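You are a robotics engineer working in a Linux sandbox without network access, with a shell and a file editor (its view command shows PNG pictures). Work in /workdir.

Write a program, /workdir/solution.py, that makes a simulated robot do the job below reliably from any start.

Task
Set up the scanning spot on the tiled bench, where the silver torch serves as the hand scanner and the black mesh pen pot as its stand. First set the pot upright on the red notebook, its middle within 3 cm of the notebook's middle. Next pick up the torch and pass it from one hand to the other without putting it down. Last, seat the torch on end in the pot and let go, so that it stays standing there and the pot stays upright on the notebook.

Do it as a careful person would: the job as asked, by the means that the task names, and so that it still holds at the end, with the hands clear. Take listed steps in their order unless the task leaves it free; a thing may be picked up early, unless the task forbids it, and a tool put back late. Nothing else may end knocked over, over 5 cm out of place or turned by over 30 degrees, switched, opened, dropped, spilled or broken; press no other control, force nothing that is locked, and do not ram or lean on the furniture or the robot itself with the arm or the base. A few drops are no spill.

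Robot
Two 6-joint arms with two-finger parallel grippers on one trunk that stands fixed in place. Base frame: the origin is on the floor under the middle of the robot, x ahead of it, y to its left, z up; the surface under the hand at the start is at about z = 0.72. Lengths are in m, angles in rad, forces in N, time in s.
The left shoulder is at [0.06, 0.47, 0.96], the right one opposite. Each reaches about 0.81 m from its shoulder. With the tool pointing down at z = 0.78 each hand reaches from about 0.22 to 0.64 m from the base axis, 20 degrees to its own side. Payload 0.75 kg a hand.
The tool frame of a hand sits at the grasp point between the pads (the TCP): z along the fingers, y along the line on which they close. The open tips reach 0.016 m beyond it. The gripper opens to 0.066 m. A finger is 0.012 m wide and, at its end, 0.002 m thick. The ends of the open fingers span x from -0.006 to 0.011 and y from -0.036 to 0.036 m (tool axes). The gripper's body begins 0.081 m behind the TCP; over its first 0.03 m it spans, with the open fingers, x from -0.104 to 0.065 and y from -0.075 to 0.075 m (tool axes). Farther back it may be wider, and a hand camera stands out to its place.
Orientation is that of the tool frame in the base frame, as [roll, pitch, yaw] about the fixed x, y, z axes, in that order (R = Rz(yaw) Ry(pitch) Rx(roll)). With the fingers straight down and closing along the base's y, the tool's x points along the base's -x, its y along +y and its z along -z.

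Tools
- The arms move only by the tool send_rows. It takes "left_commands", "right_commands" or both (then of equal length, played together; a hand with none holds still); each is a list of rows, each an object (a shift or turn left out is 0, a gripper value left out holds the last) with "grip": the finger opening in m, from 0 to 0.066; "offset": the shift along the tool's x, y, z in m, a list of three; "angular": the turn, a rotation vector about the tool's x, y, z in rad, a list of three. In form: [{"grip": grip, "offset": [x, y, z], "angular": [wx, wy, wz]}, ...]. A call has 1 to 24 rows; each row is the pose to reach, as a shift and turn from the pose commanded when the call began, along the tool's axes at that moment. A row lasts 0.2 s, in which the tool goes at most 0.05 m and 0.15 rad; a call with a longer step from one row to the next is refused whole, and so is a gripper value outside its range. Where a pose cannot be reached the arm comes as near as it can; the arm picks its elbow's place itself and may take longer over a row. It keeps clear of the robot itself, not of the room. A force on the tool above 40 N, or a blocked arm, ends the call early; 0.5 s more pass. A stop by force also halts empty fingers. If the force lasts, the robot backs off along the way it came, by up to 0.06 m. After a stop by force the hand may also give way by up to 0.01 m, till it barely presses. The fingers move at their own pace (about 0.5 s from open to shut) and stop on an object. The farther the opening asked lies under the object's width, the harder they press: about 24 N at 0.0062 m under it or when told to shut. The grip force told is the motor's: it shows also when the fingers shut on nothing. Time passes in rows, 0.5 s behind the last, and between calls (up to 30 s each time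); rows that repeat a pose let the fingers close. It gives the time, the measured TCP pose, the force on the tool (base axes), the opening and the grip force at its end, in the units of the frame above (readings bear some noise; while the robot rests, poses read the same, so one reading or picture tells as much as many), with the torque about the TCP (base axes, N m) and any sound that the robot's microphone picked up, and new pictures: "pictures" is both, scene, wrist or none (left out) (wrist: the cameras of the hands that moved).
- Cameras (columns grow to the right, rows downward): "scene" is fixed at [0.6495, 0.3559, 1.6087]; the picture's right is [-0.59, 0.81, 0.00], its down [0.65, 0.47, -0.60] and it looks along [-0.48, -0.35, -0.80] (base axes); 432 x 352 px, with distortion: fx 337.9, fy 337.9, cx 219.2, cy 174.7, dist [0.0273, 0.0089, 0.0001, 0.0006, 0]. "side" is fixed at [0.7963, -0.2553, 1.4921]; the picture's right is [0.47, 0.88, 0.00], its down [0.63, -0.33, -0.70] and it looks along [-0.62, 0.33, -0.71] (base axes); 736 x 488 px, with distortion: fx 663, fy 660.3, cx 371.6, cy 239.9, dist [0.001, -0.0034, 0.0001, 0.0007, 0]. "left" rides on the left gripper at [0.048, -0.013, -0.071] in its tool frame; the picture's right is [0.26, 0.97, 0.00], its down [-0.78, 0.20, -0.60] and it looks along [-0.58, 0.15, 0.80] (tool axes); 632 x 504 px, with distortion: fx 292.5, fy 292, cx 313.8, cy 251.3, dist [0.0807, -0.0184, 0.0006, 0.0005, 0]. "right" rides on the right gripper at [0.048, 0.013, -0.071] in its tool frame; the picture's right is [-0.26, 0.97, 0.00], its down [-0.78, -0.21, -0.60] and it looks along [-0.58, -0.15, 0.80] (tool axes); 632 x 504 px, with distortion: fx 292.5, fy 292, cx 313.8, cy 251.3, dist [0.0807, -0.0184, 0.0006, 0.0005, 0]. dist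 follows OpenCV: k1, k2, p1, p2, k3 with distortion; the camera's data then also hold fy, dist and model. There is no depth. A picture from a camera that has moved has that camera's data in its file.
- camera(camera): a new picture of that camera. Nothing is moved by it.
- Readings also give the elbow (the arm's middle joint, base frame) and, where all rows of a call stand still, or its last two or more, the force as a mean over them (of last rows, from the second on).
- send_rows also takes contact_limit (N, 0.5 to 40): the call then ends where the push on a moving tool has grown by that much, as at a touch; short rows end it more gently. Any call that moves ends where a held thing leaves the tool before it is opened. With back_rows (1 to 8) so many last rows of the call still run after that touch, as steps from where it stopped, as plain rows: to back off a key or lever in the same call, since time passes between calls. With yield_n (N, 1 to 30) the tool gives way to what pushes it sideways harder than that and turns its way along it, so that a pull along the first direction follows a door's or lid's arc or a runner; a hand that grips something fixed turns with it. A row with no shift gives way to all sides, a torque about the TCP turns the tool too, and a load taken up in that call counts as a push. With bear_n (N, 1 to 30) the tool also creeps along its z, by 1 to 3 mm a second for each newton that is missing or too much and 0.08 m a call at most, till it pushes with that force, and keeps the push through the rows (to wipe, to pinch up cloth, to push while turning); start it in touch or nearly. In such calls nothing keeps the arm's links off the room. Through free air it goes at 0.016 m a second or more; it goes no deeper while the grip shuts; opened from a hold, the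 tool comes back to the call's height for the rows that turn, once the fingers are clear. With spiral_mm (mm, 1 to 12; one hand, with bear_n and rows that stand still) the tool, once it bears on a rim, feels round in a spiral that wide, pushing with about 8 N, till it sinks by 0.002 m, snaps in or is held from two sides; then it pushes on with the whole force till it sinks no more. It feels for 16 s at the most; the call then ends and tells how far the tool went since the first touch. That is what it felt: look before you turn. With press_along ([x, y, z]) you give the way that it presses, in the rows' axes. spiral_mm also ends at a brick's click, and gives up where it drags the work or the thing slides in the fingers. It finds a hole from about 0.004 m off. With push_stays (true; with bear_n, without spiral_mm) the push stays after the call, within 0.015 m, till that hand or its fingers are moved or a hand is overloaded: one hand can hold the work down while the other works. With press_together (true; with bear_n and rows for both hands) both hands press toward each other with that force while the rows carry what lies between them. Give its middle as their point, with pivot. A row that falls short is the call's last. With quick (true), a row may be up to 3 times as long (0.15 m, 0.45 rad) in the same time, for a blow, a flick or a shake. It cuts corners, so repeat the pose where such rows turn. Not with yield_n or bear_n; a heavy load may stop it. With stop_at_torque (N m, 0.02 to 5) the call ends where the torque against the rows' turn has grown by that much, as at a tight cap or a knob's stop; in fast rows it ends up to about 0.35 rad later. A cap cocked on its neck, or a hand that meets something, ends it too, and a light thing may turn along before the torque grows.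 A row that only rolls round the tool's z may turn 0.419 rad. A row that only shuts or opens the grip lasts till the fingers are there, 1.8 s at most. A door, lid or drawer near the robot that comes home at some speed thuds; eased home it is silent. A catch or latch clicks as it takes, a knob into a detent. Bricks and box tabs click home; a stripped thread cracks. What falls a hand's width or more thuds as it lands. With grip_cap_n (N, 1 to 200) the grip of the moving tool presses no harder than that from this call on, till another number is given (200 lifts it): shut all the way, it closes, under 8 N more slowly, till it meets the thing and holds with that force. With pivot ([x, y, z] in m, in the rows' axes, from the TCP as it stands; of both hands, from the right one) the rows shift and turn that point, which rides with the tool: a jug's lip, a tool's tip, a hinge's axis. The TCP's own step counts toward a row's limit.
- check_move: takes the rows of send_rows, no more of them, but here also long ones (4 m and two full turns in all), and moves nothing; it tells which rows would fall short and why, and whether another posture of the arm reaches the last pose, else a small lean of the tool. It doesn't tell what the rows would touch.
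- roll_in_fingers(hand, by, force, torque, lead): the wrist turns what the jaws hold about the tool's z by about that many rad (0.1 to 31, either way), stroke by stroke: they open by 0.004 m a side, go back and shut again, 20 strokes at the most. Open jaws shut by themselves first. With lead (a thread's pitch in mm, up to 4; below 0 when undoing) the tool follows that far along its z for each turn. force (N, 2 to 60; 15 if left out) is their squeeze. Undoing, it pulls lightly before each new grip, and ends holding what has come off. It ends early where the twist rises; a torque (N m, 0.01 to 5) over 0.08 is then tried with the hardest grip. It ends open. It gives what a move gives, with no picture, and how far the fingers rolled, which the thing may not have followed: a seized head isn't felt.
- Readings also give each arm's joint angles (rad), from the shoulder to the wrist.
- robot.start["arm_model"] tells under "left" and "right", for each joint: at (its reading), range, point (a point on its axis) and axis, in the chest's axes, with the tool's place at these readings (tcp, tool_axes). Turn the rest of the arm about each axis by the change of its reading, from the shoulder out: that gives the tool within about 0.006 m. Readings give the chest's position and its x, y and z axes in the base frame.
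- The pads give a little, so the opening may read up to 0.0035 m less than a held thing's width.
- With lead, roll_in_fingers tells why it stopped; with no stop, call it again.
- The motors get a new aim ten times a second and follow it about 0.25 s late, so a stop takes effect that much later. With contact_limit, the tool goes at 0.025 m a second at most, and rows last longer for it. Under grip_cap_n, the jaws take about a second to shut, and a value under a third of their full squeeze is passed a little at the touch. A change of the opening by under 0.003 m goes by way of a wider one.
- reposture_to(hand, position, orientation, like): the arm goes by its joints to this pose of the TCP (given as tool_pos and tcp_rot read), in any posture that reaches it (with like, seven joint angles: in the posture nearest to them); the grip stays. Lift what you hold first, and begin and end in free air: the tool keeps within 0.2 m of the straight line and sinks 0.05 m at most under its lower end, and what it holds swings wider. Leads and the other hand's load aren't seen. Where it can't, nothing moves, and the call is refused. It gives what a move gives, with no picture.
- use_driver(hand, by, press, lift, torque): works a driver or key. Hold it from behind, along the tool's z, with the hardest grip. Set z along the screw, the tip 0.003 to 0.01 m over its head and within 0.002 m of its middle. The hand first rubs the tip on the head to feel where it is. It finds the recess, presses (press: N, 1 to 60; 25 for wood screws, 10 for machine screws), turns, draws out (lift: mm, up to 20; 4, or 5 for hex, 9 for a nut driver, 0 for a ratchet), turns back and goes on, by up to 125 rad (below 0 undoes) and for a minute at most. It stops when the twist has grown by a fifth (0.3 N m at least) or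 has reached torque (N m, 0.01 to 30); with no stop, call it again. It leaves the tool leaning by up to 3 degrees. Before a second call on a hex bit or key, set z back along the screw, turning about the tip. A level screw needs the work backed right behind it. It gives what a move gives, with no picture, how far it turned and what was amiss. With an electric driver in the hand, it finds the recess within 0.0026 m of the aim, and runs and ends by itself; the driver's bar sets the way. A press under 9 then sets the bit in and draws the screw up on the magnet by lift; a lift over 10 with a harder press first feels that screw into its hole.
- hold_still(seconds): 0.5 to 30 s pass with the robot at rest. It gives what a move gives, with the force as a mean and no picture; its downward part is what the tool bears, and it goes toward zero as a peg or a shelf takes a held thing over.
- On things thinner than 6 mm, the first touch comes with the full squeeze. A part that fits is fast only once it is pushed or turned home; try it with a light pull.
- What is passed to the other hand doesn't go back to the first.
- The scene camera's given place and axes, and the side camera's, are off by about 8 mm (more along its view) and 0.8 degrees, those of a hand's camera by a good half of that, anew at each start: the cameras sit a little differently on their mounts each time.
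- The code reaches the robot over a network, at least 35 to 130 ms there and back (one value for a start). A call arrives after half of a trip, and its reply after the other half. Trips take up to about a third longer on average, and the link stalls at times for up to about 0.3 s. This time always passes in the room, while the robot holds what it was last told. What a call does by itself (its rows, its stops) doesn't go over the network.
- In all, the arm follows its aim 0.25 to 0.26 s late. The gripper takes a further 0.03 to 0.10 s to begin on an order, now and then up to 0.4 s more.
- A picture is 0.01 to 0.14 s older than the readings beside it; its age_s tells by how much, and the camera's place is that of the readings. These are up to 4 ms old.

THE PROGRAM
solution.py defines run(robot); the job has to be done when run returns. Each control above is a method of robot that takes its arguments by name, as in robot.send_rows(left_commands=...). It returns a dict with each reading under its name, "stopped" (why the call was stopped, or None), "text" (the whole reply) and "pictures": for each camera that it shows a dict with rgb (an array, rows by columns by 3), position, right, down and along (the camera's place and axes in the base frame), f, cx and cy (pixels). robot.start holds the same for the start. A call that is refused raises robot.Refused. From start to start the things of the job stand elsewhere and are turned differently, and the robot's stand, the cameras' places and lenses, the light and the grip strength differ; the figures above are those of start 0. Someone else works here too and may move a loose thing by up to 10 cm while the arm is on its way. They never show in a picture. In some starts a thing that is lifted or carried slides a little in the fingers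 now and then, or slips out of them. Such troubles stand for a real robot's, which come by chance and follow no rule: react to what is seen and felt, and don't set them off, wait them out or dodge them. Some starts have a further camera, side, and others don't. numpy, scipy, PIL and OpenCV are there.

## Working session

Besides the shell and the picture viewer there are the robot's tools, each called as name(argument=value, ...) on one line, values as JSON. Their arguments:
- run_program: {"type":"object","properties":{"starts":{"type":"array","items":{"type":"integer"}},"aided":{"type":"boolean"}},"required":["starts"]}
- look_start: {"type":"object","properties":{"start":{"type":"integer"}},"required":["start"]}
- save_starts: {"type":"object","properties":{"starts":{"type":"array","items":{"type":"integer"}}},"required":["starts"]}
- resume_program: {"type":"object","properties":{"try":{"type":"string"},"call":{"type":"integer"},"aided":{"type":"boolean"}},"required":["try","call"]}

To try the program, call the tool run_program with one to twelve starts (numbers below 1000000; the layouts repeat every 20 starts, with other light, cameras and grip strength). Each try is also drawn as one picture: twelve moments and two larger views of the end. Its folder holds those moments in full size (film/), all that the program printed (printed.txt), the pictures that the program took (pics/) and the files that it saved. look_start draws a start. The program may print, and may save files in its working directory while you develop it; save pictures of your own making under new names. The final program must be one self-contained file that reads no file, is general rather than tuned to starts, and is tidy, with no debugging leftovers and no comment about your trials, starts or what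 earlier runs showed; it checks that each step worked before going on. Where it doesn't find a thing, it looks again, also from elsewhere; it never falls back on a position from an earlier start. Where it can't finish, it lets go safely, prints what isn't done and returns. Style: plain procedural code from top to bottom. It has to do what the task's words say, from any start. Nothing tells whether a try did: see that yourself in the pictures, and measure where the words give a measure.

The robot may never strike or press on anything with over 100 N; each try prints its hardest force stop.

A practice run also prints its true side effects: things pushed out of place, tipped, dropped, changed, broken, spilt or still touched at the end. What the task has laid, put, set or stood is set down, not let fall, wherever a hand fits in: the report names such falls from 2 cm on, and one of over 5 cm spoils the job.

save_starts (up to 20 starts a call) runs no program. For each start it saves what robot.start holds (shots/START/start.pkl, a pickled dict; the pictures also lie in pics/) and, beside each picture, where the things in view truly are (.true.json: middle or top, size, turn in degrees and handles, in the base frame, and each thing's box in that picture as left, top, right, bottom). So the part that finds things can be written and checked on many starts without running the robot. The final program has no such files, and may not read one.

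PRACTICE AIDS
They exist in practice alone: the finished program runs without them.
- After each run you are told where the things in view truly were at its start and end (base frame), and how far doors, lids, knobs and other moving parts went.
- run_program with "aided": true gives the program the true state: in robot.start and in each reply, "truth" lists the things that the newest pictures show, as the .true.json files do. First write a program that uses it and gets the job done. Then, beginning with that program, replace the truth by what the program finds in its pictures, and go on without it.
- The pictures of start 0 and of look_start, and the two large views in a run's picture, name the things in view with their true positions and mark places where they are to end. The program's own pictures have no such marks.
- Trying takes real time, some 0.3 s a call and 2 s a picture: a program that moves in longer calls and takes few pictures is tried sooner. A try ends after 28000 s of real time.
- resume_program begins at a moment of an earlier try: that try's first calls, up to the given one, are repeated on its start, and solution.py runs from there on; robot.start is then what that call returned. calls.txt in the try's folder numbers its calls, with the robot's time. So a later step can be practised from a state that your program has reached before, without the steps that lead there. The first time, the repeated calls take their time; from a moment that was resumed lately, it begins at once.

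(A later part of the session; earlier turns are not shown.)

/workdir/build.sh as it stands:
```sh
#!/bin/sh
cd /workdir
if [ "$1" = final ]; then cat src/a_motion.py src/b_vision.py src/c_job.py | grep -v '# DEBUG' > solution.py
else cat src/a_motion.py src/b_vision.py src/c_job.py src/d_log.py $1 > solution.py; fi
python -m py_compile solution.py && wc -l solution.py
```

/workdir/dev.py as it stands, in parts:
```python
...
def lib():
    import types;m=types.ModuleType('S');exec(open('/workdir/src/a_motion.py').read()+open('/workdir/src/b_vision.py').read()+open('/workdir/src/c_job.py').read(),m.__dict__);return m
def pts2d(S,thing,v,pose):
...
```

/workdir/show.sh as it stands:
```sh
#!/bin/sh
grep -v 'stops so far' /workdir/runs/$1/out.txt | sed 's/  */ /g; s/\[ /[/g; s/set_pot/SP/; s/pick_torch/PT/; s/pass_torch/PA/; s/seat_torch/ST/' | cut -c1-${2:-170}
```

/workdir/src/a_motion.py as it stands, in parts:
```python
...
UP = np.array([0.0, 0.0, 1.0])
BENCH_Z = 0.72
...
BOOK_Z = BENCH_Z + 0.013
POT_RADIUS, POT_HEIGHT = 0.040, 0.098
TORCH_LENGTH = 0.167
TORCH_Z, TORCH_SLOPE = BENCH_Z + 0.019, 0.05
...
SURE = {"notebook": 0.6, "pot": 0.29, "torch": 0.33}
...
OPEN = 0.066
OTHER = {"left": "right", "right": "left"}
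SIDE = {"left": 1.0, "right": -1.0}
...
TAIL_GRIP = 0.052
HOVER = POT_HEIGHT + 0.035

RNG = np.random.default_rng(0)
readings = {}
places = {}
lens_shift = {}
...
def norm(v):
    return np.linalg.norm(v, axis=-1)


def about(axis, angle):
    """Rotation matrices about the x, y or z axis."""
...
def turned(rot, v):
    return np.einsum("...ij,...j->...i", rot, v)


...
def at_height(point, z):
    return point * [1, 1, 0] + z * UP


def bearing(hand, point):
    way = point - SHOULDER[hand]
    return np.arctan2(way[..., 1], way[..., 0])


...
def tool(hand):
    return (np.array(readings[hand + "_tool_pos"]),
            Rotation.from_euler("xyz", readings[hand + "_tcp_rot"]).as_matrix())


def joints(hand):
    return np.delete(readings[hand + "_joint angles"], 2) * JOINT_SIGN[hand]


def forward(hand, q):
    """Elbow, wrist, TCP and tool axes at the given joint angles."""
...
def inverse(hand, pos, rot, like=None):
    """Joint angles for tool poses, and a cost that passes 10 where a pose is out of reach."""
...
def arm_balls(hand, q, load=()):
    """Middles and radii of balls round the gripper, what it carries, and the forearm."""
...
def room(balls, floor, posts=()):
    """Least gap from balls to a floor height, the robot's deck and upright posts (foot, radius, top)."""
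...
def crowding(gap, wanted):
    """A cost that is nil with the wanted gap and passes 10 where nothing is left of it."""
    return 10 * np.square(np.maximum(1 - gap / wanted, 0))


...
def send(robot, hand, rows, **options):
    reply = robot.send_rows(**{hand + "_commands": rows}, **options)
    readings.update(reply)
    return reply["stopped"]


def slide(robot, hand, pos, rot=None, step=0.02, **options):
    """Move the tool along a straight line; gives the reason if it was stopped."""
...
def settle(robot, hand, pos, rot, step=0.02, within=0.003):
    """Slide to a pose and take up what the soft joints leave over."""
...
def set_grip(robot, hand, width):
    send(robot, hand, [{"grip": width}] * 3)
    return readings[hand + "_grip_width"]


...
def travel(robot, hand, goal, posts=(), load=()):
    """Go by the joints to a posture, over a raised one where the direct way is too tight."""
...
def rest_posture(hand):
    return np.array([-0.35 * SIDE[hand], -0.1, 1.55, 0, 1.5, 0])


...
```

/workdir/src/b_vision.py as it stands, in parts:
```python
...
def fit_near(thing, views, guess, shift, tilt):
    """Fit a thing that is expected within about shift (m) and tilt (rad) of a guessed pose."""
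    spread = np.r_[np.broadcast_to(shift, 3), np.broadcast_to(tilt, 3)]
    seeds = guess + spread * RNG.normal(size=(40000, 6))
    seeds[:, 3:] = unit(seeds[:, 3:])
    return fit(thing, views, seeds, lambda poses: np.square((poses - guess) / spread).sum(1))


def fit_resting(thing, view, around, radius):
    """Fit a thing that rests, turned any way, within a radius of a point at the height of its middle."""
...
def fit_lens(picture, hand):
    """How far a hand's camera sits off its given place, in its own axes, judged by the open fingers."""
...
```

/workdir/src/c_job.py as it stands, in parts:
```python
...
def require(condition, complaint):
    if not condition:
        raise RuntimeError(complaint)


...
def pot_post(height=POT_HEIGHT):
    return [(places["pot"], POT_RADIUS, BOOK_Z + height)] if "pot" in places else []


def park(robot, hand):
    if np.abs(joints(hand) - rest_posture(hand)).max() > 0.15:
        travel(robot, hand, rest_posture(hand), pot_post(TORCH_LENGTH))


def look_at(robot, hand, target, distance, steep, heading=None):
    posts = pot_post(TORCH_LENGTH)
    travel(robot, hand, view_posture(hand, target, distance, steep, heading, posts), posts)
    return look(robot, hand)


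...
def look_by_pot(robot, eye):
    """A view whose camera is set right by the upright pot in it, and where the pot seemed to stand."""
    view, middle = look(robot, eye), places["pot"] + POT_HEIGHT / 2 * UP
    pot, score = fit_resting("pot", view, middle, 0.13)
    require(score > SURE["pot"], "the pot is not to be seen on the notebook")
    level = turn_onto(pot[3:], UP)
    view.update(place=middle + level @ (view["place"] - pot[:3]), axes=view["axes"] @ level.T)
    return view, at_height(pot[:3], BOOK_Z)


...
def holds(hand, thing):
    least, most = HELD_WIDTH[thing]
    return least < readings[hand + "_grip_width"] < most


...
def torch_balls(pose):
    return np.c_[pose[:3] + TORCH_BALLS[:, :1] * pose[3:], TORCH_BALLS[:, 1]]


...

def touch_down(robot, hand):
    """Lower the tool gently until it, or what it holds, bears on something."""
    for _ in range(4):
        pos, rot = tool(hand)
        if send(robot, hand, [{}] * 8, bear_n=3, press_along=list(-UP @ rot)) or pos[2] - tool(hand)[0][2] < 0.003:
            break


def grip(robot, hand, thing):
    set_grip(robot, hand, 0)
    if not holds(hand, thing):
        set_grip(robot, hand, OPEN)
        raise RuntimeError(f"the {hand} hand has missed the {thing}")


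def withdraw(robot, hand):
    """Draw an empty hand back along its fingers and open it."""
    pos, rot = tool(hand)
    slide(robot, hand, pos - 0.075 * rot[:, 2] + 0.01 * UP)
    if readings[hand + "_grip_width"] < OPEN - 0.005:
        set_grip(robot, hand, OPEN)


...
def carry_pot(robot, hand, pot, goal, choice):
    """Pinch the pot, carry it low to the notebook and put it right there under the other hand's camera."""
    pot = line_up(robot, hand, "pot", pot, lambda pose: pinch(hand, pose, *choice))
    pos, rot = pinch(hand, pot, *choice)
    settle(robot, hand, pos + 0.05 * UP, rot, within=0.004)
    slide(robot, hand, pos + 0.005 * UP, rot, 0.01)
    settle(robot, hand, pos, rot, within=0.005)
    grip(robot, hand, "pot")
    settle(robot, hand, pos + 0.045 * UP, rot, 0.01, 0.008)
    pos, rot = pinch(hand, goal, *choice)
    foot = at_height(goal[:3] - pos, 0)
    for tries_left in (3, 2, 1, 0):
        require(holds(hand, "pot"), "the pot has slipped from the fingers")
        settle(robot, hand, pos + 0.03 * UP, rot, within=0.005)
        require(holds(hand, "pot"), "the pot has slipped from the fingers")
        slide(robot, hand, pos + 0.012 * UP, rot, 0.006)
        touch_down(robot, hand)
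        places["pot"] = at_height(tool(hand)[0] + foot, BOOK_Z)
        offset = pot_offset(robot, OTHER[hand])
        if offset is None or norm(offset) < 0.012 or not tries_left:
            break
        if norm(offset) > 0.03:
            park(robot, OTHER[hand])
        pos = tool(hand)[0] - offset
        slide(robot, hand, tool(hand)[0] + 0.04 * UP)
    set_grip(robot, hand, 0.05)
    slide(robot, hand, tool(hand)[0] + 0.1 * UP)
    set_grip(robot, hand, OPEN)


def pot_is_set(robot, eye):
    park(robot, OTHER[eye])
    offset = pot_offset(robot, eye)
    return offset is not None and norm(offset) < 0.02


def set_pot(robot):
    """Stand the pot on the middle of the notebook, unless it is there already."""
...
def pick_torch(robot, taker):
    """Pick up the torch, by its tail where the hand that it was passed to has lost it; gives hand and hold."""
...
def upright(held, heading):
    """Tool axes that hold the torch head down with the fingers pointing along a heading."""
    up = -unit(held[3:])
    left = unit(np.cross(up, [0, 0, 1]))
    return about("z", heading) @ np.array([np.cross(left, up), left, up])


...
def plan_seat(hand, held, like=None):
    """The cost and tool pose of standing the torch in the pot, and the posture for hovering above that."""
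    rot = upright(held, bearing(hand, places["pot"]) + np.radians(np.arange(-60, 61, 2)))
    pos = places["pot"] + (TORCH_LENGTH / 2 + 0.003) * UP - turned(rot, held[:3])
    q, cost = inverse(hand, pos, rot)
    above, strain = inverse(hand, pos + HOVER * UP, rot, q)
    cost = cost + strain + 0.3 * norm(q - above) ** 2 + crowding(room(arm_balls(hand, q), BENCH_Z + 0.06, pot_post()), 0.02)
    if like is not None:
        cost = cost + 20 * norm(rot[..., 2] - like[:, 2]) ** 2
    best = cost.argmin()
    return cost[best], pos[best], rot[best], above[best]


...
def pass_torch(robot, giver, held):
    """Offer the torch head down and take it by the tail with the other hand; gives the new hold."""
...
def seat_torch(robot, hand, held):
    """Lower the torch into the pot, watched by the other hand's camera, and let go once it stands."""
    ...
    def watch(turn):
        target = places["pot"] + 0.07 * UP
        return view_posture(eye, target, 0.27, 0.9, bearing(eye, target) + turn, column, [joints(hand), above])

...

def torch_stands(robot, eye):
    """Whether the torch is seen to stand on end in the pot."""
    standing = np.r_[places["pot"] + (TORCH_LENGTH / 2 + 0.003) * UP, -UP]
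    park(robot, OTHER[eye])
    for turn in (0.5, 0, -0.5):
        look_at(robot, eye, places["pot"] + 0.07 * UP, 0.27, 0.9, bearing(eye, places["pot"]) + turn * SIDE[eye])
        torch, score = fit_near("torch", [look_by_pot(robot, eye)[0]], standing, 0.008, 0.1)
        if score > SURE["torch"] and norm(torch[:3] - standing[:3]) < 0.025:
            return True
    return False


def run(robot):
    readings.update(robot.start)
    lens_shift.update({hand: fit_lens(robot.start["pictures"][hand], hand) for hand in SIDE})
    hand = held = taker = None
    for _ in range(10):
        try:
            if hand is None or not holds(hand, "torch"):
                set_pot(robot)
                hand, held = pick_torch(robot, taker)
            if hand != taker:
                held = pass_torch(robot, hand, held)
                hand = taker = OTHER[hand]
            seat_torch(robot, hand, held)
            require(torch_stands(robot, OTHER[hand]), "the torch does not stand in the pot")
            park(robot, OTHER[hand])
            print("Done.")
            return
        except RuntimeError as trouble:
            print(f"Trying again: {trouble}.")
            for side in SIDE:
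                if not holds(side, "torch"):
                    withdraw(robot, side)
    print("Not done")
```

```bash
cd /workdir && python - <<'E'
s=open('src/a_motion.py').read()
s=s.replace('''    send(robot, hand, [{"grip": width}] * 3)
    return readings[hand + "_grip_width"]
''','''    """Open or shut the fingers; a stop by force halts them, so the order is then repeated."""
    for _ in range(3):
        if not send(robot, hand, [{"grip": width}] * 3):
            break
''')
open('src/a_motion.py','w').write(s)
s=open('src/c_job.py').read()
s=s.replace('''    return least < readings[hand + "_grip_width"] < most
''','''    return least < readings[hand + "_grip_width"] < most and readings[hand + "_gripper_force"] > 2
''')
s=s.replace('''    touch_down(robot, hand)
    grip(robot, hand, "torch")''','''    touch_down(robot, hand)
    slide(robot, hand, tool(hand)[0] + 0.012 * UP)  # The soft arm hardly rises by this; it unloads the fingertips.
    grip(robot, hand, "torch")''')
s=s.replace("for tries_left in (3, 2, 1, 0):","for tries_left in (2, 1, 0):").replace("norm(offset) < 0.012 or","norm(offset) < 0.014 or")
s=s.replace("        slide(robot, hand, tool(hand)[0] + 0.04 * UP)\n","        settle(robot, hand, tool(hand)[0] + 0.03 * UP, rot, within=0.012)\n")
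old=s[s.index('def run(robot)'):]
new='''def lay_down(robot, hand, held):
    """Lay the held torch on a free place of the bench and let go."""
    rot = about("z", np.radians(np.arange(0, 360, 15))) @ about("y", np.pi / 2) @ upright(held, 0.0)
    spots = at_height(np.array([places["torch"], places["pot at first"]]), TORCH_Z)
    q, cost = inverse(hand, spots[:, None] - turned(rot, held[:3]), rot)
    q = q.reshape(-1, 6)[np.argmin(cost + crowding(room(arm_balls(hand, q), BENCH_Z, pot_post()), 0.02))]
    _, _, pos, rot = forward(hand, q)
    park(robot, OTHER[hand])
    travel(robot, hand, inverse(hand, pos + 0.12 * UP, rot, q)[0], pot_post(), torch_balls(held))
    slide(robot, hand, pos + 0.02 * UP, rot)
    touch_down(robot, hand)
    set_grip(robot, hand, OPEN)
    withdraw(robot, hand)


# ---------------------------------------------------------------- the job

def run(robot):
    readings.update(robot.start)
    places.clear()
    lens_shift.update({hand: fit_lens(robot.start["pictures"][hand], hand) for hand in SIDE})
    hand = held = taker = None
    for _ in range(12):
        try:
            if hand is None or not holds(hand, "torch"):
                if taker and torch_stands(robot, OTHER[taker]):
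                    break
                undone = STEPS
                set_pot(robot)
                undone = STEPS[1:]
                hand, held = pick_torch(robot, taker)
            if hand != taker:
                held = pass_torch(robot, hand, held)
                hand = taker = OTHER[hand]
            undone = STEPS[2:]
            seat_torch(robot, hand, held)
        except (RuntimeError, robot.Refused) as trouble:
            print(f"Trying again: {trouble}.")
            for side in SIDE:
                if not holds(side, "torch") and not parked(side):
                    withdraw(robot, side)
    else:
        if hand and holds(hand, "torch"):
            lay_down(robot, hand, held)
        print("Not done: " + "; ".join(undone) + ".")
    for side in SIDE:
        park(robot, side)
'''
s=s.replace(old,new)
s=s.replace('''def park(robot, hand):
    if np.abs(joints(hand) - rest_posture(hand)).max() > 0.15:
''','''def parked(hand):
    return np.abs(joints(hand) - rest_posture(hand)).max() < 0.15


def park(robot, hand):
    if not parked(hand):
''')
s=s.replace('''    require(score > SURE["pot"], "the pot is not to be seen on the notebook")
    level''','''    if score < SURE["pot"]:
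        return None, None
    level''')
open('src/c_job.py','w').write(s)
E
grep -n "look_by_pot" src/c_job.py; for r in 008_start32 008_start26 008_start35 007_start20 007_start21 007_start25 007_start27; do ./show.sh $r | grep -E 'look_by_pot' | awk '{printf "%s %s | ", $5,$6}'; echo; done
```

```text
63:def look_by_pot(robot, eye):
337:    first, _ = look_by_pot(robot, eye)
339:    second, foot = look_by_pot(robot, eye)
345:    require(norm(look_by_pot(robot, eye)[1] - foot) < 0.015, "the pot is not where it was")
361:        torch, score = fit_near("torch", [look_by_pot(robot, eye)[0]], standing, 0.008, 0.1)
pot 0.58 | pot 0.44 | torch 0.42 | pot 0.40 | pot 0.34 | torch 0.61 | 
pot 0.47 | pot 0.48 | torch 0.43 | pot 0.44 | pot 0.45 | torch 0.45 | 
pot 0.43 | pot 0.46 | torch 0.41 | pot 0.44 | pot 0.44 | torch 0.50 | 
pot 0.56 | pot 0.44 | torch 0.41 | pot 0.38 | pot 0.40 | torch 0.59 | 
pot 0.45 | pot 0.49 | torch 0.43 | pot 0.44 | pot 0.42 | torch 0.51 | 
pot 0.47 | pot 0.52 | torch 0.46 | pot 0.47 | pot 0.46 | torch 0.54 | 
pot 0.59 | pot 0.45 | torch 0.45 | pot 0.43 | pot 0.44 | torch 0.56 | 
```

```bash
cd /workdir && python - <<'E'
s=open('src/c_job.py').read()
s=s.replace('''    if score < SURE["pot"]:
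        return None, None
    level''','''    require(score > SURE["pot"] and norm(pot[:3] - middle) < 0.06, "the pot is not to be seen where it was set")
    level''')
old=s[s.index('def torch_stands'):s.index('def lay_down')]
new='''def torch_stands(robot, eye):
    """Whether the torch is seen to stand on end in the pot."""
    foot = places["pot"]
    park(robot, OTHER[eye])
    for turn in (0.5, 0, -0.5):
        view = look_at(robot, eye, foot + 0.07 * UP, 0.29, 0.9, bearing(eye, foot) + turn * SIDE[eye])
        pot, pot_score = fit_resting("pot", view, foot + POT_HEIGHT / 2 * UP, 0.1)
        standing = np.r_[pot[:3] + (SEATED - POT_HEIGHT / 2) * pot[3:], -pot[3:]]
        torch, score = fit_near("torch", [view], standing, 0.008, 0.12)
        if pot_score > SURE["pot"] and score > SURE["torch"] and norm(torch[:3] - standing[:3]) < 0.025:
            return True
    return False


'''
s=s.replace(old,new)
s=s.replace("(TORCH_LENGTH / 2 + 0.003) * UP","SEATED * UP")
s=s.replace("bearing(eye, target) + turn, column,","bearing(eye, target) + RNG.normal(turn, 0.08), column,")
old=s[s.index('def run(robot)'):]
new='''def stand_back(robot):
    """After a mishap, draw the empty hands back and lift a held torch clear of the pot."""
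    for hand in sorted(SIDE, key=lambda hand: holds(hand, "torch")):
        pos, rot = tool(hand)
        if holds(hand, "torch"):
            settle(robot, hand, at_height(pos, max(pos[2], BOOK_Z + HOVER + SEATED + TAIL_GRIP)), rot, 0.01, 0.015)
        elif not parked(hand):
            withdraw(robot, hand)


def run(robot):
    readings.update(robot.start)
    places.clear()
    lens_shift.update({hand: fit_lens(robot.start["pictures"][hand], hand) for hand in SIDE})
    hand = held = taker = None
    undone, mishaps = STEPS, 0
    for _ in range(14):
        try:
            if hand and holds(hand, "torch") and mishaps >= 3:
                lay_down(robot, hand, held)
            if not (hand and holds(hand, "torch")):
                if taker and torch_stands(robot, OTHER[taker]):
                    undone = [] if pot_is_set(robot, OTHER[taker], 0.03) else STEPS[:1]
                    break
                undone = STEPS
                set_pot(robot)
                undone = STEPS[1:]
                hand, held = pick_torch(robot, taker)
                mishaps = 0
            if hand != taker:
                held = pass_torch(robot, hand, held)
                hand = taker = OTHER[hand]
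            undone = STEPS[2:]
            seat_torch(robot, hand, held)
        except (RuntimeError, robot.Refused) as mishap:
            print(f"Trying again: {mishap}.")
            mishaps += 1
            stand_back(robot)
    if hand and holds(hand, "torch"):
        lay_down(robot, hand, held)
    for hand in SIDE:
        park(robot, hand)
    print("Not done: " + "; ".join(undone) + "." if undone else "Done.")
'''
s=s.replace(old,new)
s=s.replace("def pot_is_set(robot, eye):","def pot_is_set(robot, eye, within=0.02):").replace("norm(offset) < 0.02\n","norm(offset) < within\n")
open('src/c_job.py','w').write(s)
s=open('src/a_motion.py').read()
s=s.replace("HOVER = POT_HEIGHT + 0.035\n",'''SEATED = TORCH_LENGTH / 2 + 0.003
HOVER = POT_HEIGHT + 0.035
STEPS = ["setting the pot on the notebook", "passing the torch to the other hand", "seating the torch in the pot"]
''')
open('src/a_motion.py','w').write(s)
E
./build.sh; git init -q . 2>/dev/null; printf 'runs\nshots\nv\npics\nstart0\n__pycache__\n' > .gitignore; git add -A >/dev/null 2>&1; git -c user.name=a -c user.email=a@b commit -qm v1
```

```text
964 solution.py
bash: git: command not found
```

run_program(starts=[27,22,23,24,28,29], aided=true)

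```text
start 27: the program ran to its end; ended at 155 s after 103 calls; force stops 0; side effects: none; picture: runs/009_start27/film.png
truly, at the start (base frame, m): pen pot middle [0.424, -0.123, 0.769], turned -58.0 degrees; notebook middle [0.47, 0.059, 0.726], turned -99.0 degrees; torch middle [0.441, 0.236, 0.742], turned 33.0 degrees; low wooden cupboard middle [1.197, -0.912, 0.95], turned -90.0 degrees; marker pen middle [0.48, 0.386, 0.729], turned 0.0 degrees
truly, at the end (base frame, m): pen pot middle [0.462, 0.069, 0.782], turned -51.0 degrees; notebook middle [0.47, 0.059, 0.726], turned -99.0 degrees; torch middle [0.46, 0.071, 0.819], turned -74.0 degrees; low wooden cupboard middle [1.197, -0.912, 0.95], turned -90.0 degrees; marker pen middle [0.48, 0.386, 0.729], turned 0.0 degrees; first side wall of the open box middle [0.465, 0.608, 0.748], turned to 90.0 degrees (shut 90.0, open 0.0)
truly, parts that move: first side wall of the open box turns from 90 (shut) to 0 (open) degrees: 90 at the start, 90 to 90 on the way, 90 at the end; rim fold of the open box turns from 90 (shut) to 0 (open) degrees: 90 at the start, 90 to 90 on the way, 90 at the end; locking flap of the open box turns from 90 (shut) to 0 (open) degrees: 90 at the start, 90 to 90 on the way, 90 at the end
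Done.

start 22: the program ran to its end; ended at 177 s after 123 calls; force stops 0; side effects: none; picture: runs/009_start22/film.png
truly, at the start (base frame, m): pen pot middle [0.365, -0.157, 0.769], turned 86.0 degrees; notebook middle [0.399, 0.076, 0.726], turned -10.0 degrees; torch middle [0.412, 0.246, 0.742], turned -169.0 degrees; low wooden cupboard middle [1.147, -1.062, 0.95], turned -90.0 degrees; first lid wing of the open box middle [0.473, 0.444, 0.819], turned to 6.0 degrees (shut 90.0, open 0.0); marker pen middle [0.43, 0.419, 0.729], turned 0.0 degrees
truly, at the end (base frame, m): pen pot middle [0.403, 0.081, 0.782], turned 100.0 degrees; notebook middle [0.399, 0.076, 0.726], turned -10.0 degrees; torch middle [0.4, 0.085, 0.819], turned -65.0 degrees; low wooden cupboard middle [1.147, -1.062, 0.95], turned -90.0 degrees; tuck flap of the open box middle [0.483, 0.53, 0.884], turned to 4.0 degrees (shut 90.0, open 0.0); first lid wing of the open box middle [0.473, 0.444, 0.819], turned to 6.0 degrees (shut 90.0, open 0.0); lid of the open box middle [0.475, 0.53, 0.823], turned to -8.0 degrees (shut 90.0, open -10.0); first side wall of the open box middle [0.415, 0.458, 0.748], turned to 90.0 degrees (shut 90.0, open 0.0); rim fold of the open box middle [0.364, 0.53, 0.775], turned to 90.0 degrees (shut 90.0, open 0.0); marker pen middle [0.43, 0.419, 0.729], turned 0.0 degrees; second lid wing of the open box middle [0.474, 0.616, 0.819], turned to 3.0 degrees (shut 90.0, open 0.0); locking flap of the open box middle [0.366, 0.53, 0.748], turned to 90.0 degrees (shut 90.0, open 0.0); front wall of the open box middle [0.362, 0.53, 0.748], turned to 90.0 degrees (shut 90.0, open 0.0); back wall of the open box middle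 [0.468, 0.53, 0.748], turned to 90.0 degrees (shut 90.0, open 0.0); open cardboard box middle [0.415, 0.53, 0.721], turned -180.0 degrees
truly, parts that move: first lid wing of the open box turns from 90 (shut) to 0 (open) degrees: 6 at the start, 6 to 6 on the way, 6 at the end; first side wall of the open box turns from 90 (shut) to 0 (open) degrees: 90 at the start, 90 to 90 on the way, 90 at the end; first front ear of the open box turns from 90 (shut) to 0 (open) degrees: 90 at the start, 90 to 90 on the way, 90 at the end; tuck flap of the open box turns from 90 (shut) to 0 (open) degrees: 4 at the start, 4 to 4 on the way, 4 at the end; first back ear of the open box turns from 90 (shut) to 0 (open) degrees: 90 at the start, 90 to 90 on the way, 90 at the end; lid of the open box turns from 90 (shut) to -10 (open) degrees: -8 at the start, -8 to -8 on the way, -8 at the end; rim fold of the open box turns from 90 (shut) to 0 (open) degrees: 90 at the start, 90 to 90 on the way, 90 at the end; locking flap of the open box turns from 90 (shut) to 0 (open) degrees: 90 at the start, 90 to 90 on the way, 90 at the end
Trying again: the pot is not where it was.
Done.

start 23: the program ran to its end; ended at 142 s after 99 calls; force stops 0; side effects: none; picture: runs/009_start23/film.png
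truly, at the start (base frame, m): pen pot middle [0.323, -0.211, 0.769], turned 63.0 degrees; notebook middle [0.447, 0.014, 0.726], turned 46.0 degrees; torch middle [0.562, 0.148, 0.742], turned 123.0 degrees; low wooden cupboard middle [0.202, -1.208, 0.95], turned -135.0 degrees; marker pen middle [0.606, 0.21, 0.729], turned -45.0 degrees; striped cushion middle [0.547, -0.344, 0.75]
truly, at the end (base frame, m): pen pot middle [0.445, 0.02, 0.782], turned 78.0 degrees; notebook middle [0.447, 0.014, 0.726], turned 46.0 degrees; torch middle [0.439, 0.027, 0.819], turned -60.0 degrees; low wooden cupboard middle [0.202, -1.208, 0.95], turned -135.0 degrees; striped cushion middle [0.547, -0.344, 0.75]; marker pen middle [0.606, 0.21, 0.729], turned -45.0 degrees
truly, parts that move: first lid wing of the open box turns from 90 (shut) to 0 (open) degrees: 6 at the start, 6 to 6 on the way, 6 at the end; first side wall of the open box turns from 90 (shut) to 0 (open) degrees: 90 at the start, 90 to 90 on the way, 90 at the end; tuck flap of the open box turns from 90 (shut) to 0 (open) degrees: 4 at the start, 4 to 4 on the way, 4 at the end; lid of the open box turns from 90 (shut) to -10 (open) degrees: -8 at the start, -8 to -8 on the way, -8 at the end; rim fold of the open box turns from 90 (shut) to 0 (open) degrees: 90 at the start, 90 to 90 on the way, 90 at the end; first front ear of the open box turns from 90 (shut) to 0 (open) degrees: 90 at the start, 90 to 90 on the way, 90 at the end; first back ear of the open box turns from 90 (shut) to 0 (open) degrees: 90 at the start, 90 to 90 on the way, 90 at the end; locking flap of the open box turns from 90 (shut) to 0 (open) degrees: 90 at the start, 90 to 90 on the way, 90 at the end
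Done.

start 24: the program ran to its end; ended at 184 s after 118 calls; force stops 0; side effects: none; picture: runs/009_start24/film.png
truly, at the start (base frame, m): pen pot middle [0.342, -0.019, 0.769], turned -105.0 degrees; notebook middle [0.285, 0.193, 0.726], turned 73.0 degrees; torch middle [0.322, 0.488, 0.742], turned -135.0 degrees; low wooden cupboard middle [0.997, -0.762, 0.95], turned -90.0 degrees; marker pen middle [0.28, 0.586, 0.729], turned 0.0 degrees
truly, at the end (base frame, m): pen pot middle [0.287, 0.191, 0.782], turned -89.0 degrees; notebook middle [0.285, 0.193, 0.726], turned 73.0 degrees; torch middle [0.283, 0.192, 0.819], turned -40.0 degrees; low wooden cupboard middle [0.997, -0.762, 0.95], turned -90.0 degrees
truly, parts that move: first lid wing of the open box turns from 90 (shut) to 0 (open) degrees: 6 at the start, 6 to 6 on the way, 6 at the end; first side wall of the open box turns from 90 (shut) to 0 (open) degrees: 90 at the start, 90 to 90 on the way, 90 at the end; tuck flap of the open box turns from 90 (shut) to 0 (open) degrees: 4 at the start, 4 to 4 on the way, 4 at the end; lid of the open box turns from 90 (shut) to -10 (open) degrees: -8 at the start, -8 to -8 on the way, -8 at the end; rim fold of the open box turns from 90 (shut) to 0 (open) degrees: 90 at the start, 90 to 90 on the way, 90 at the end; locking flap of the open box turns from 90 (shut) to 0 (open) degrees: 90 at the start, 90 to 90 on the way, 90 at the end; back wall of the open box turns from 90 (shut) to 0 (open) degrees: 90 at the start, 90 to 90 on the way, 90 at the end; first back ear of the open box turns from 90 (shut) to 0 (open) degrees: 90 at the start, 90 to 90 on the way, 90 at the end
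Trying again: the pot is not where it was.
Done.

start 28: the program ran to its end; ended at 156 s after 102 calls; force stops 0; side effects: none; picture: runs/009_start28/film.png
truly, at the start (base frame, m): pen pot middle [0.494, -0.249, 0.769], turned 143.0 degrees; notebook middle [0.41, 0.075, 0.726], turned 30.0 degrees; torch middle [0.493, 0.291, 0.742], turned -150.0 degrees; low wooden cupboard middle [1.147, -0.962, 0.95], turned -90.0 degrees; marker pen middle [0.43, 0.379, 0.729], turned 0.0 degrees
truly, at the end (base frame, m): pen pot middle [0.409, 0.083, 0.782], turned 157.0 degrees; notebook middle [0.41, 0.075, 0.726], turned 30.0 degrees; torch middle [0.413, 0.088, 0.819], turned -61.0 degrees; low wooden cupboard middle [1.147, -0.962, 0.95], turned -90.0 degrees; first lid wing of the open box middle [0.473, 0.543, 0.819], turned to 6.0 degrees (shut 90.0, open 0.0); tuck flap of the open box middle [0.483, 0.63, 0.884], turned to 4.0 degrees (shut 90.0, open 0.0); marker pen middle [0.43, 0.379, 0.729], turned 0.0 degrees; lid of the open box middle [0.475, 0.63, 0.823], turned to -8.0 degrees (shut 90.0, open -10.0); first side wall of the open box middle [0.415, 0.558, 0.748], turned to 90.0 degrees (shut 90.0, open 0.0); rim fold of the open box middle [0.364, 0.63, 0.775], turned to 90.0 degrees (shut 90.0, open 0.0)
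truly, parts that move: first lid wing of the open box turns from 90 (shut) to 0 (open) degrees: 6 at the start, 6 to 6 on the way, 6 at the end; tuck flap of the open box turns from 90 (shut) to 0 (open) degrees: 4 at the start, 4 to 4 on the way, 4 at the end; lid of the open box turns from 90 (shut) to -10 (open) degrees: -8 at the start, -8 to -8 on the way, -8 at the end; first side wall of the open box turns from 90 (shut) to 0 (open) degrees: 90 at the start, 90 to 90 on the way, 90 at the end; rim fold of the open box turns from 90 (shut) to 0 (open) degrees: 90 at the start, 90 to 90 on the way, 90 at the end; locking flap of the open box turns from 90 (shut) to 0 (open) degrees: 90 at the start, 90 to 90 on the way, 90 at the end; back wall of the open box turns from 90 (shut) to 0 (open) degrees: 90 at the start, 90 to 90 on the way, 90 at the end; second lid wing of the open box turns from 90 (shut) to 0 (open) degrees: 3 at the start, 3 to 3 on the way, 3 at the end
Done.

start 29: the program ran to its end; ended at 206 s after 150 calls; force stops 0; side effects: none; picture: runs/009_start29/film.png
truly, at the start (base frame, m): pen pot middle [0.317, 0.052, 0.769], turned -166.0 degrees; notebook middle [0.328, 0.242, 0.726], turned -62.0 degrees; torch middle [0.336, 0.443, 0.742], turned -153.0 degrees; low wooden cupboard middle [1.047, -0.662, 0.95], turned -90.0 degrees; marker pen middle [0.33, 0.546, 0.729], turned 0.0 degrees
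truly, at the end (base frame, m): pen pot middle [0.333, 0.23, 0.782], turned -128.0 degrees; notebook middle [0.328, 0.242, 0.726], turned -62.0 degrees; torch middle [0.334, 0.232, 0.819], turned 65.0 degrees; low wooden cupboard middle [1.047, -0.662, 0.95], turned -90.0 degrees; marker pen middle [0.33, 0.546, 0.729], turned 0.0 degrees; upper wooden drawer middle [0.722, -0.659, 1.063], slid to 0.0 (shut 0.0, open 0.28)
truly, parts that move: upper wooden drawer slides from 0 (shut) to 280 (open) mm: 0 at the start, 0 to 0 on the way, 0 at the end; first lid wing of the open box turns from 90 (shut) to 0 (open) degrees: 6 at the start, 6 to 6 on the way, 6 at the end; first side wall of the open box turns from 90 (shut) to 0 (open) degrees: 90 at the start, 90 to 90 on the way, 90 at the end
Trying again: the pot is not where it was.
 107.6 STOP stopped in row 11 (left hand): the held thing left the tool; the commanded pose is now the measured one
TEXT heard: thud
Trying again: the torch has slipped from the fingers.
Done.
```

```bash
cd /workdir && ls && cat build.sh show.sh && wc -l src/*.py && cat src/a_motion.py
```

```text
__pycache__
build.sh
dev.py
kin.py
mont.py
pics
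runs
shots
show.sh
solution.py
src
start0
t1.py
t10.py
t11.py
t2.py
t3.py
t4.py
t5.py
t6.py
t7.py
t8.py
t9.py
v
#!/bin/sh
cd /workdir
if [ "$1" = final ]; then cat src/a_motion.py src/b_vision.py src/c_job.py | grep -v '# DEBUG' > solution.py
else cat src/a_motion.py src/b_vision.py src/c_job.py src/d_log.py $1 > solution.py; fi
python -m py_compile solution.py && wc -l solution.py
#!/bin/sh
grep -v 'stops so far' /workdir/runs/$1/out.txt | sed 's/  */ /g; s/\[ /[/g; s/set_pot/SP/; s/pick_torch/PT/; s/pass_torch/PA/; s/seat_torch/ST/' | cut -c1-${2:-170}
  290 src/a_motion.py
  198 src/b_vision.py
  427 src/c_job.py
   49 src/d_log.py
  130 src/proto.py
 1094 total
"""Set the pen pot on the notebook, pass the torch from hand to hand and stand it in the pot."""
import cv2
import numpy as np
from scipy.spatial.transform import Rotation

UP = np.array([0.0, 0.0, 1.0])
BENCH_Z = 0.72
BOOK_SIZE = (0.149, 0.210)
BOOK_Z = BENCH_Z + 0.013
POT_RADIUS, POT_HEIGHT = 0.040, 0.098
TORCH_LENGTH = 0.167
TORCH_Z, TORCH_SLOPE = BENCH_Z + 0.019, 0.05

# Outlines. A flank point: place along the axis, radius, slope, side.
# A ring point: place along the axis, radius, wire radius (below 0 for its inner edge), angle.
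FLANKS = {
    "pot": np.float32([[s, 0.0386, 0, side] for s in np.linspace(-0.035, 0.035, 5) for side in (1, -1)]),
    "torch": np.float32([[*flank, side] for side in (1, -1) for flank in
                         [(s, 0.0148, 0) for s in np.linspace(-0.079, 0.024, 22)]
                         + [(s, 0.0148 + 0.37 * (s - 0.028), 0.37) for s in np.linspace(0.031, 0.045, 6)]
                         + [(s, 0.0216, 0) for s in np.linspace(0.052, 0.080, 9)]])}
RINGS = {
    "pot": np.float32([[s, 0.0381, wire, a] for s, wire in ((0.047, 0.0019), (0.047, -0.0019), (-0.044, 0.0023))
                       for a in np.linspace(0, 2 * np.pi, 40, endpoint=False)]),
    "torch": np.float32([[s, radius, 0.0015, a] for s, radius in ((-0.0815, 0.0127), (0.0818, 0.020))
                         for a in np.linspace(-1.1, 1.1, 10)])}
# Points just inside (+1) and outside (-1) the notebook's red cover, and all over it.
BOOK_PROBES = np.float32(
    [[*(np.array(corner) * (np.array(BOOK_SIZE) / 2 - sign * 0.003)), sign] for sign in (1, -1)
     for t in np.linspace(-0.92, 0.92, 10) for corner in ((t, 1), (t, -1), (1, t), (-1, t))]
    + [[x, y, 1] for x in np.linspace(-0.055, 0.055, 5) for y in np.linspace(-0.085, 0.085, 7)])
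# Corners of an open finger's outline round its tip, in the tool frame.
FINGER_CORNERS = np.array([[-0.0150, 0.0357, -0.0307], [-0.0002, 0.032, 0.0143], [0.0100, 0.032, 0.0143], [0.0160, 0.045, -0.0157]])
# The open fingers in the left hand's picture, in focal lengths from its middle; the right is its mirror image.
FINGERS_IN_VIEW = (np.array([[-0.29, -0.31], [-0.29, -0.19], [-0.85, 0.9], [-1.2, 0.9], [-1.2, -0.28]]),
                   np.array([[0.31, -0.06], [0.36, -0.15], [1.2, 0.28], [1.2, 0.9], [0.55, 0.9]]))
DIRECTIONS = 16
UNSEEN = 0.2
SURE = {"notebook": 0.6, "pot": 0.29, "torch": 0.33}
RESTING_Z = {"notebook": BOOK_Z, "pot": (BENCH_Z + BOOK_Z + POT_HEIGHT) / 2, "torch": TORCH_Z}
SURVEY = np.array([[x, y, BENCH_Z] for x in (0.35, 0.55) for y in (-0.35, -0.1, 0.15, 0.4)])

OPEN = 0.066
OTHER = {"left": "right", "right": "left"}
SIDE = {"left": 1.0, "right": -1.0}
SHOULDER = {hand: np.array([0.06, 0.47 * side, 0.96]) for hand, side in SIDE.items()}
JOINT_SIGN = {"left": np.array([-1, 1, 1, -1, 1, -1]), "right": np.ones(6)}
JOINT_LOW = np.array([-3.05, -1.81, 0.03, -3.05, -1.83, -3.05])
JOINT_HIGH = np.array([3.05, 1.22, 3.10, 3.05, 2.19, 3.05])
UPPER_ARM, ELBOW_BEND, FOREARM, WRIST_TO_TCP = 0.3059, 0.196, 0.300, 0.1997
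DECK_FRONT, DECK_TOP = 0.18, 0.835
# Balls (x, y, z, radius, in the tool frame) that enclose a gripper behind its fingertips.
HAND_BALLS = np.array([
    [-0.085, 0, -0.112, 0.033], [-0.045, 0, -0.125, 0.025], [0.056, 0, -0.082, 0.024],
    [0, 0.050, -0.098, 0.035], [0, -0.050, -0.098, 0.035], [0, 0, -0.100, 0.040],
    [0, 0.042, -0.052, 0.024], [0, -0.042, -0.052, 0.024], [0, 0, -0.150, 0.038]])
# Balls round the torch: place along its axis, radius.
TORCH_BALLS = np.array([[-0.071, 0.017], [-0.04, 0.016], [0.04, 0.02], [0.066, 0.025]])
# Openings at which the fingers hold a thing; the pot is pinched by its wall.
HELD_WIDTH = {"pot": (0.001, 0.012), "torch": (0.016, 0.036)}
TAIL_GRIP = 0.052
SEATED = TORCH_LENGTH / 2 + 0.003
HOVER = POT_HEIGHT + 0.035
STEPS = ["setting the pot on the notebook", "passing the torch to the other hand", "seating the torch in the pot"]

RNG = np.random.default_rng(0)
readings = {}
places = {}
lens_shift = {}


# ---------------------------------------------------------------- geometry

def unit(v):
    return v / (np.linalg.norm(v, axis=-1, keepdims=True) + 1e-12)


def norm(v):
    return np.linalg.norm(v, axis=-1)


def about(axis, angle):
    """Rotation matrices about the x, y or z axis."""
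    i, j = {"x": (1, 2), "y": (2, 0), "z": (0, 1)}[axis]
    rot = np.tile(np.eye(3), np.shape(angle) + (1, 1))
    rot[..., i, i] = rot[..., j, j] = np.cos(angle)
    rot[..., j, i], rot[..., i, j] = np.sin(angle), -np.sin(angle)
    return rot


def turned(rot, v):
    return np.einsum("...ij,...j->...i", rot, v)


def turn_onto(a, b):
    """The smallest rotation that takes direction a to direction b."""
    across = np.cross(a, b)
    return Rotation.from_rotvec(unit(across) * np.arctan2(norm(across), a @ b)).as_matrix()


def at_height(point, z):
    return point * [1, 1, 0] + z * UP


def bearing(hand, point):
    way = point - SHOULDER[hand]
    return np.arctan2(way[..., 1], way[..., 0])


def grid(*values):
    return np.stack(np.meshgrid(*values, indexing="ij"), -1).reshape(-1, len(values))


def climb(score, guess, spread, rounds=10, count=200):
    """Cross-entropy search for the parameters near a guess that score highest."""
    mean, cov = np.array(guess, float), np.diag(np.square(spread))
    best = mean
    for _ in range(rounds):
        trials = np.vstack([best, mean, RNG.multivariate_normal(mean, cov, count)])
        scores = score(trials)
        elite = trials[np.argsort(-scores)[:count // 8]]
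        best, mean, cov = elite[0], elite.mean(0), 0.8 * np.cov(elite.T) + 0.2 * cov
    return best, scores.max()


# ---------------------------------------------------------------- arm model

def tool(hand):
    return (np.array(readings[hand + "_tool_pos"]),
            Rotation.from_euler("xyz", readings[hand + "_tcp_rot"]).as_matrix())


def joints(hand):
    return np.delete(readings[hand + "_joint angles"], 2) * JOINT_SIGN[hand]


def forward(hand, q):
    """Elbow, wrist, TCP and tool axes at the given joint angles."""
    plane = about("z", q[..., 0])
    elbow = SHOULDER[hand] + UPPER_ARM * (plane @ about("y", q[..., 1] + ELBOW_BEND))[..., 2]
    forearm = plane @ about("y", q[..., 1] + q[..., 2])
    wrist = elbow + FOREARM * forearm[..., 2]
    rot = forearm @ about("z", q[..., 3]) @ about("y", q[..., 4]) @ about("z", q[..., 5])
    return elbow, wrist, wrist + WRIST_TO_TCP * rot[..., 2], rot


def inverse(hand, pos, rot, like=None):
    """Joint angles for tool poses, and a cost that passes 10 where a pose is out of reach."""
    way = pos - WRIST_TO_TCP * rot[..., 2] - SHOULDER[hand]
    span = norm(way)
    reach = np.clip(span, 0.05, UPPER_ARM + FOREARM - 1e-4)
    bend = np.arccos((reach ** 2 - UPPER_ARM ** 2 - FOREARM ** 2) / (2 * UPPER_ARM * FOREARM))
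    upper = np.arccos(way[..., 2] / span) - np.arctan2(FOREARM * np.sin(bend), UPPER_ARM + FOREARM * np.cos(bend))
    swing = np.arctan2(way[..., 1], way[..., 0])
    w = np.swapaxes(about("z", swing) @ about("y", upper + bend), -1, -2) @ rot
    options, costs = [], []
    for s in (1, -1):
        q = np.stack([swing, upper - ELBOW_BEND, bend + ELBOW_BEND,
                      np.arctan2(s * w[..., 1, 2], s * w[..., 0, 2]), s * np.arccos(np.clip(w[..., 2, 2], -1, 1)),
                      np.arctan2(s * w[..., 2, 1], -s * w[..., 2, 0])], -1)
        slack = np.minimum(q - JOINT_LOW, JOINT_HIGH - q).min(-1)
        cost = 10 * np.square(np.maximum(0.3 - slack, 0) / 0.25)
        cost = cost + 10 * (np.maximum(span - 0.55, 0) / 0.051) ** 4 + 10 * np.square(np.maximum(0.25 - span, 0) / 0.12)
        cost = cost + 2 * np.square(np.maximum(0.45 - np.abs(q[..., 4]), 0) / 0.45)
        cost = cost + 0.08 * q[..., 3] ** 2 + 0.02 * q[..., 5] ** 2 + 20 * np.maximum(np.abs(swing) - 1.6, 0)
        if like is not None:
            cost = cost + 20 * np.maximum(np.abs(q - like).max(-1) - 1.2, 0)
        options.append(q)
        costs.append(cost)
    return np.where((costs[0] <= costs[1])[..., None], *options), np.minimum(*costs)


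def arm_balls(hand, q, load=()):
    """Middles and radii of balls round the gripper, what it carries, and the forearm."""
    elbow, wrist, pos, rot = forward(hand, q)
    balls = np.vstack([HAND_BALLS, *load])
    on_hand = pos[..., None, :] + turned(rot[..., None, :, :], balls[:, :3])
    on_arm = wrist[..., None, :] + np.linspace(0, 1, 5)[:, None] * (elbow - wrist)[..., None, :]
    return np.concatenate([on_hand, on_arm], -2), np.r_[balls[:, 3], [0.045] * 5]


def gap_between(a, b):
    return (norm(a[0][..., :, None, :] - b[0][..., None, :, :]) - a[1][:, None] - b[1]).min((-1, -2))


def room(balls, floor, posts=()):
    """Least gap from balls to a floor height, the robot's deck and upright posts (foot, radius, top)."""
    middle, radius = balls
    gaps = [middle[..., 2] - floor,
            np.hypot(np.maximum(middle[..., 0] - DECK_FRONT, 0), np.maximum(middle[..., 2] - DECK_TOP, 0))]
    for foot, wide, top in posts:
        gaps.append(np.hypot(np.maximum(norm((middle - foot)[..., :2]) - wide, 0), np.maximum(middle[..., 2] - top, 0)))
    return (np.min(gaps, 0) - radius).min(-1)


def crowding(gap, wanted):
    """A cost that is nil with the wanted gap and passes 10 where nothing is left of it."""
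    return 10 * np.square(np.maximum(1 - gap / wanted, 0))


# ---------------------------------------------------------------- moving

def send(robot, hand, rows, **options):
    reply = robot.send_rows(**{hand + "_commands": rows}, **options)
    readings.update(reply)
    return reply["stopped"]


def slide(robot, hand, pos, rot=None, step=0.02, **options):
    """Move the tool along a straight line; gives the reason if it was stopped."""
    here, axes = tool(hand)
    shift = axes.T @ (pos - here)
    turn = np.zeros(3) if rot is None else Rotation.from_matrix(axes.T @ rot).as_rotvec()
    count = min(int(max(norm(shift) / step, norm(turn) / 0.08)) + 1, 23)
    shares = np.r_[np.arange(1, count + 1) / count, 1]
    return send(robot, hand, [{"offset": list(s * shift), "angular": list(s * turn)} for s in shares], **options)


def settle(robot, hand, pos, rot, step=0.02, within=0.003):
    """Slide to a pose and take up what the soft joints leave over."""
    for _ in range(3):
        here, axes = tool(hand)
        if norm(pos - here) < within and Rotation.from_matrix(axes.T @ rot).magnitude() < 8 * within:
            break
        if slide(robot, hand, pos, rot, step):
            break


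def set_grip(robot, hand, width):
    """Open or shut the fingers; a stop by force halts them, so the order is then repeated."""
    for _ in range(3):
        if not send(robot, hand, [{"grip": width}] * 3):
            break


def swing_to(robot, hand, q):
    """Move by the joints, in shorter stages where the robot declines the whole way."""
    _, _, pos, rot = forward(hand, q)
    try:
        readings.update(robot.reposture_to(hand=hand, position=list(pos),
                                           orientation=list(Rotation.from_matrix(rot).as_euler("xyz")),
                                           like=list(np.insert(q * JOINT_SIGN[hand], 2, 0))))
        return readings["stopped"]
    except robot.Refused:
        print('refused',np.abs(q - joints(hand)).max())  # DEBUG
        if np.abs(q - joints(hand)).max() < 0.3:
            return slide(robot, hand, pos, rot)
        return swing_to(robot, hand, (joints(hand) + q) / 2) or swing_to(robot, hand, q)


def travel(robot, hand, goal, posts=(), load=()):
    """Go by the joints to a posture, over a raised one where the direct way is too tight."""
    start, other = joints(hand), arm_balls(OTHER[hand], joints(OTHER[hand]))
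    changes = grid([0, 0.5, 1], [0, -0.3, 0.3], [0, -0.2, -0.4, -0.7], [0, -0.3, 0.3, 0.6], [0, 0.5, 1])
    vias = start + np.repeat(changes[:, [0, 4]], 3, 1) * (goal - start)
    vias[:, :3] += changes[:, 1:4]
    vias = np.vstack([(start + goal) / 2, np.clip(vias, JOINT_LOW + 0.1, JOINT_HIGH - 0.1)])
    shares = np.linspace(0, 1, 12)[:, None, None]
    balls = arm_balls(hand, np.concatenate([start + shares * (vias - start), vias + shares * (goal - vias)]), load)
    gaps = np.minimum(room(balls, BENCH_Z + 0.07, posts), gap_between(balls, other))
    lack = np.maximum(min(0.05, gaps[0, 0], gaps[-1, 0]) - 0.003 - gaps.min(0), 0)
    best = np.argmin(200 * lack + norm(vias - vias[0]))
    if best and swing_to(robot, hand, vias[best]):
        return
    swing_to(robot, hand, goal)


def rest_posture(hand):
    return np.array([-0.35 * SIDE[hand], -0.1, 1.55, 0, 1.5, 0])


def view_posture(hand, target, distance, steep=1.0, heading=None, posts=(), others=None):
    """A posture from which the hand's camera sees a point just beyond the fingertips."""
    others = [joints(OTHER[hand])] if others is None else others
    lens = np.array([0.048, -0.013 * SIDE[hand], -0.071])
    wanted = np.array([bearing(hand, target) if heading is None else heading, steep, distance])
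    weight = np.array([0.5 if heading is None else 4, 4, 300])

    def posture(x):
        rot = about("z", x[..., 0]) @ about("y", np.pi / 2 + x[..., 1] + 0.24)
        sight = turned(rot, np.array([-np.sin(0.24), 0, np.cos(0.24)]))
        return inverse(hand, target - x[..., 2:] * sight - turned(rot, lens), rot)

    def score(x):
        q, cost = posture(x)
        balls = arm_balls(hand, q, [[0, 0, 0, 0.04]])
        gaps = [room(balls, BENCH_Z + 0.06, posts)] + [gap_between(balls, arm_balls(OTHER[hand], o)) for o in others]
        return -cost - crowding(np.min(gaps, 0), 0.05) - np.square(x - wanted) @ weight

    return posture(climb(score, wanted, [0.5, 0.3, 0.05])[0])[0]
```

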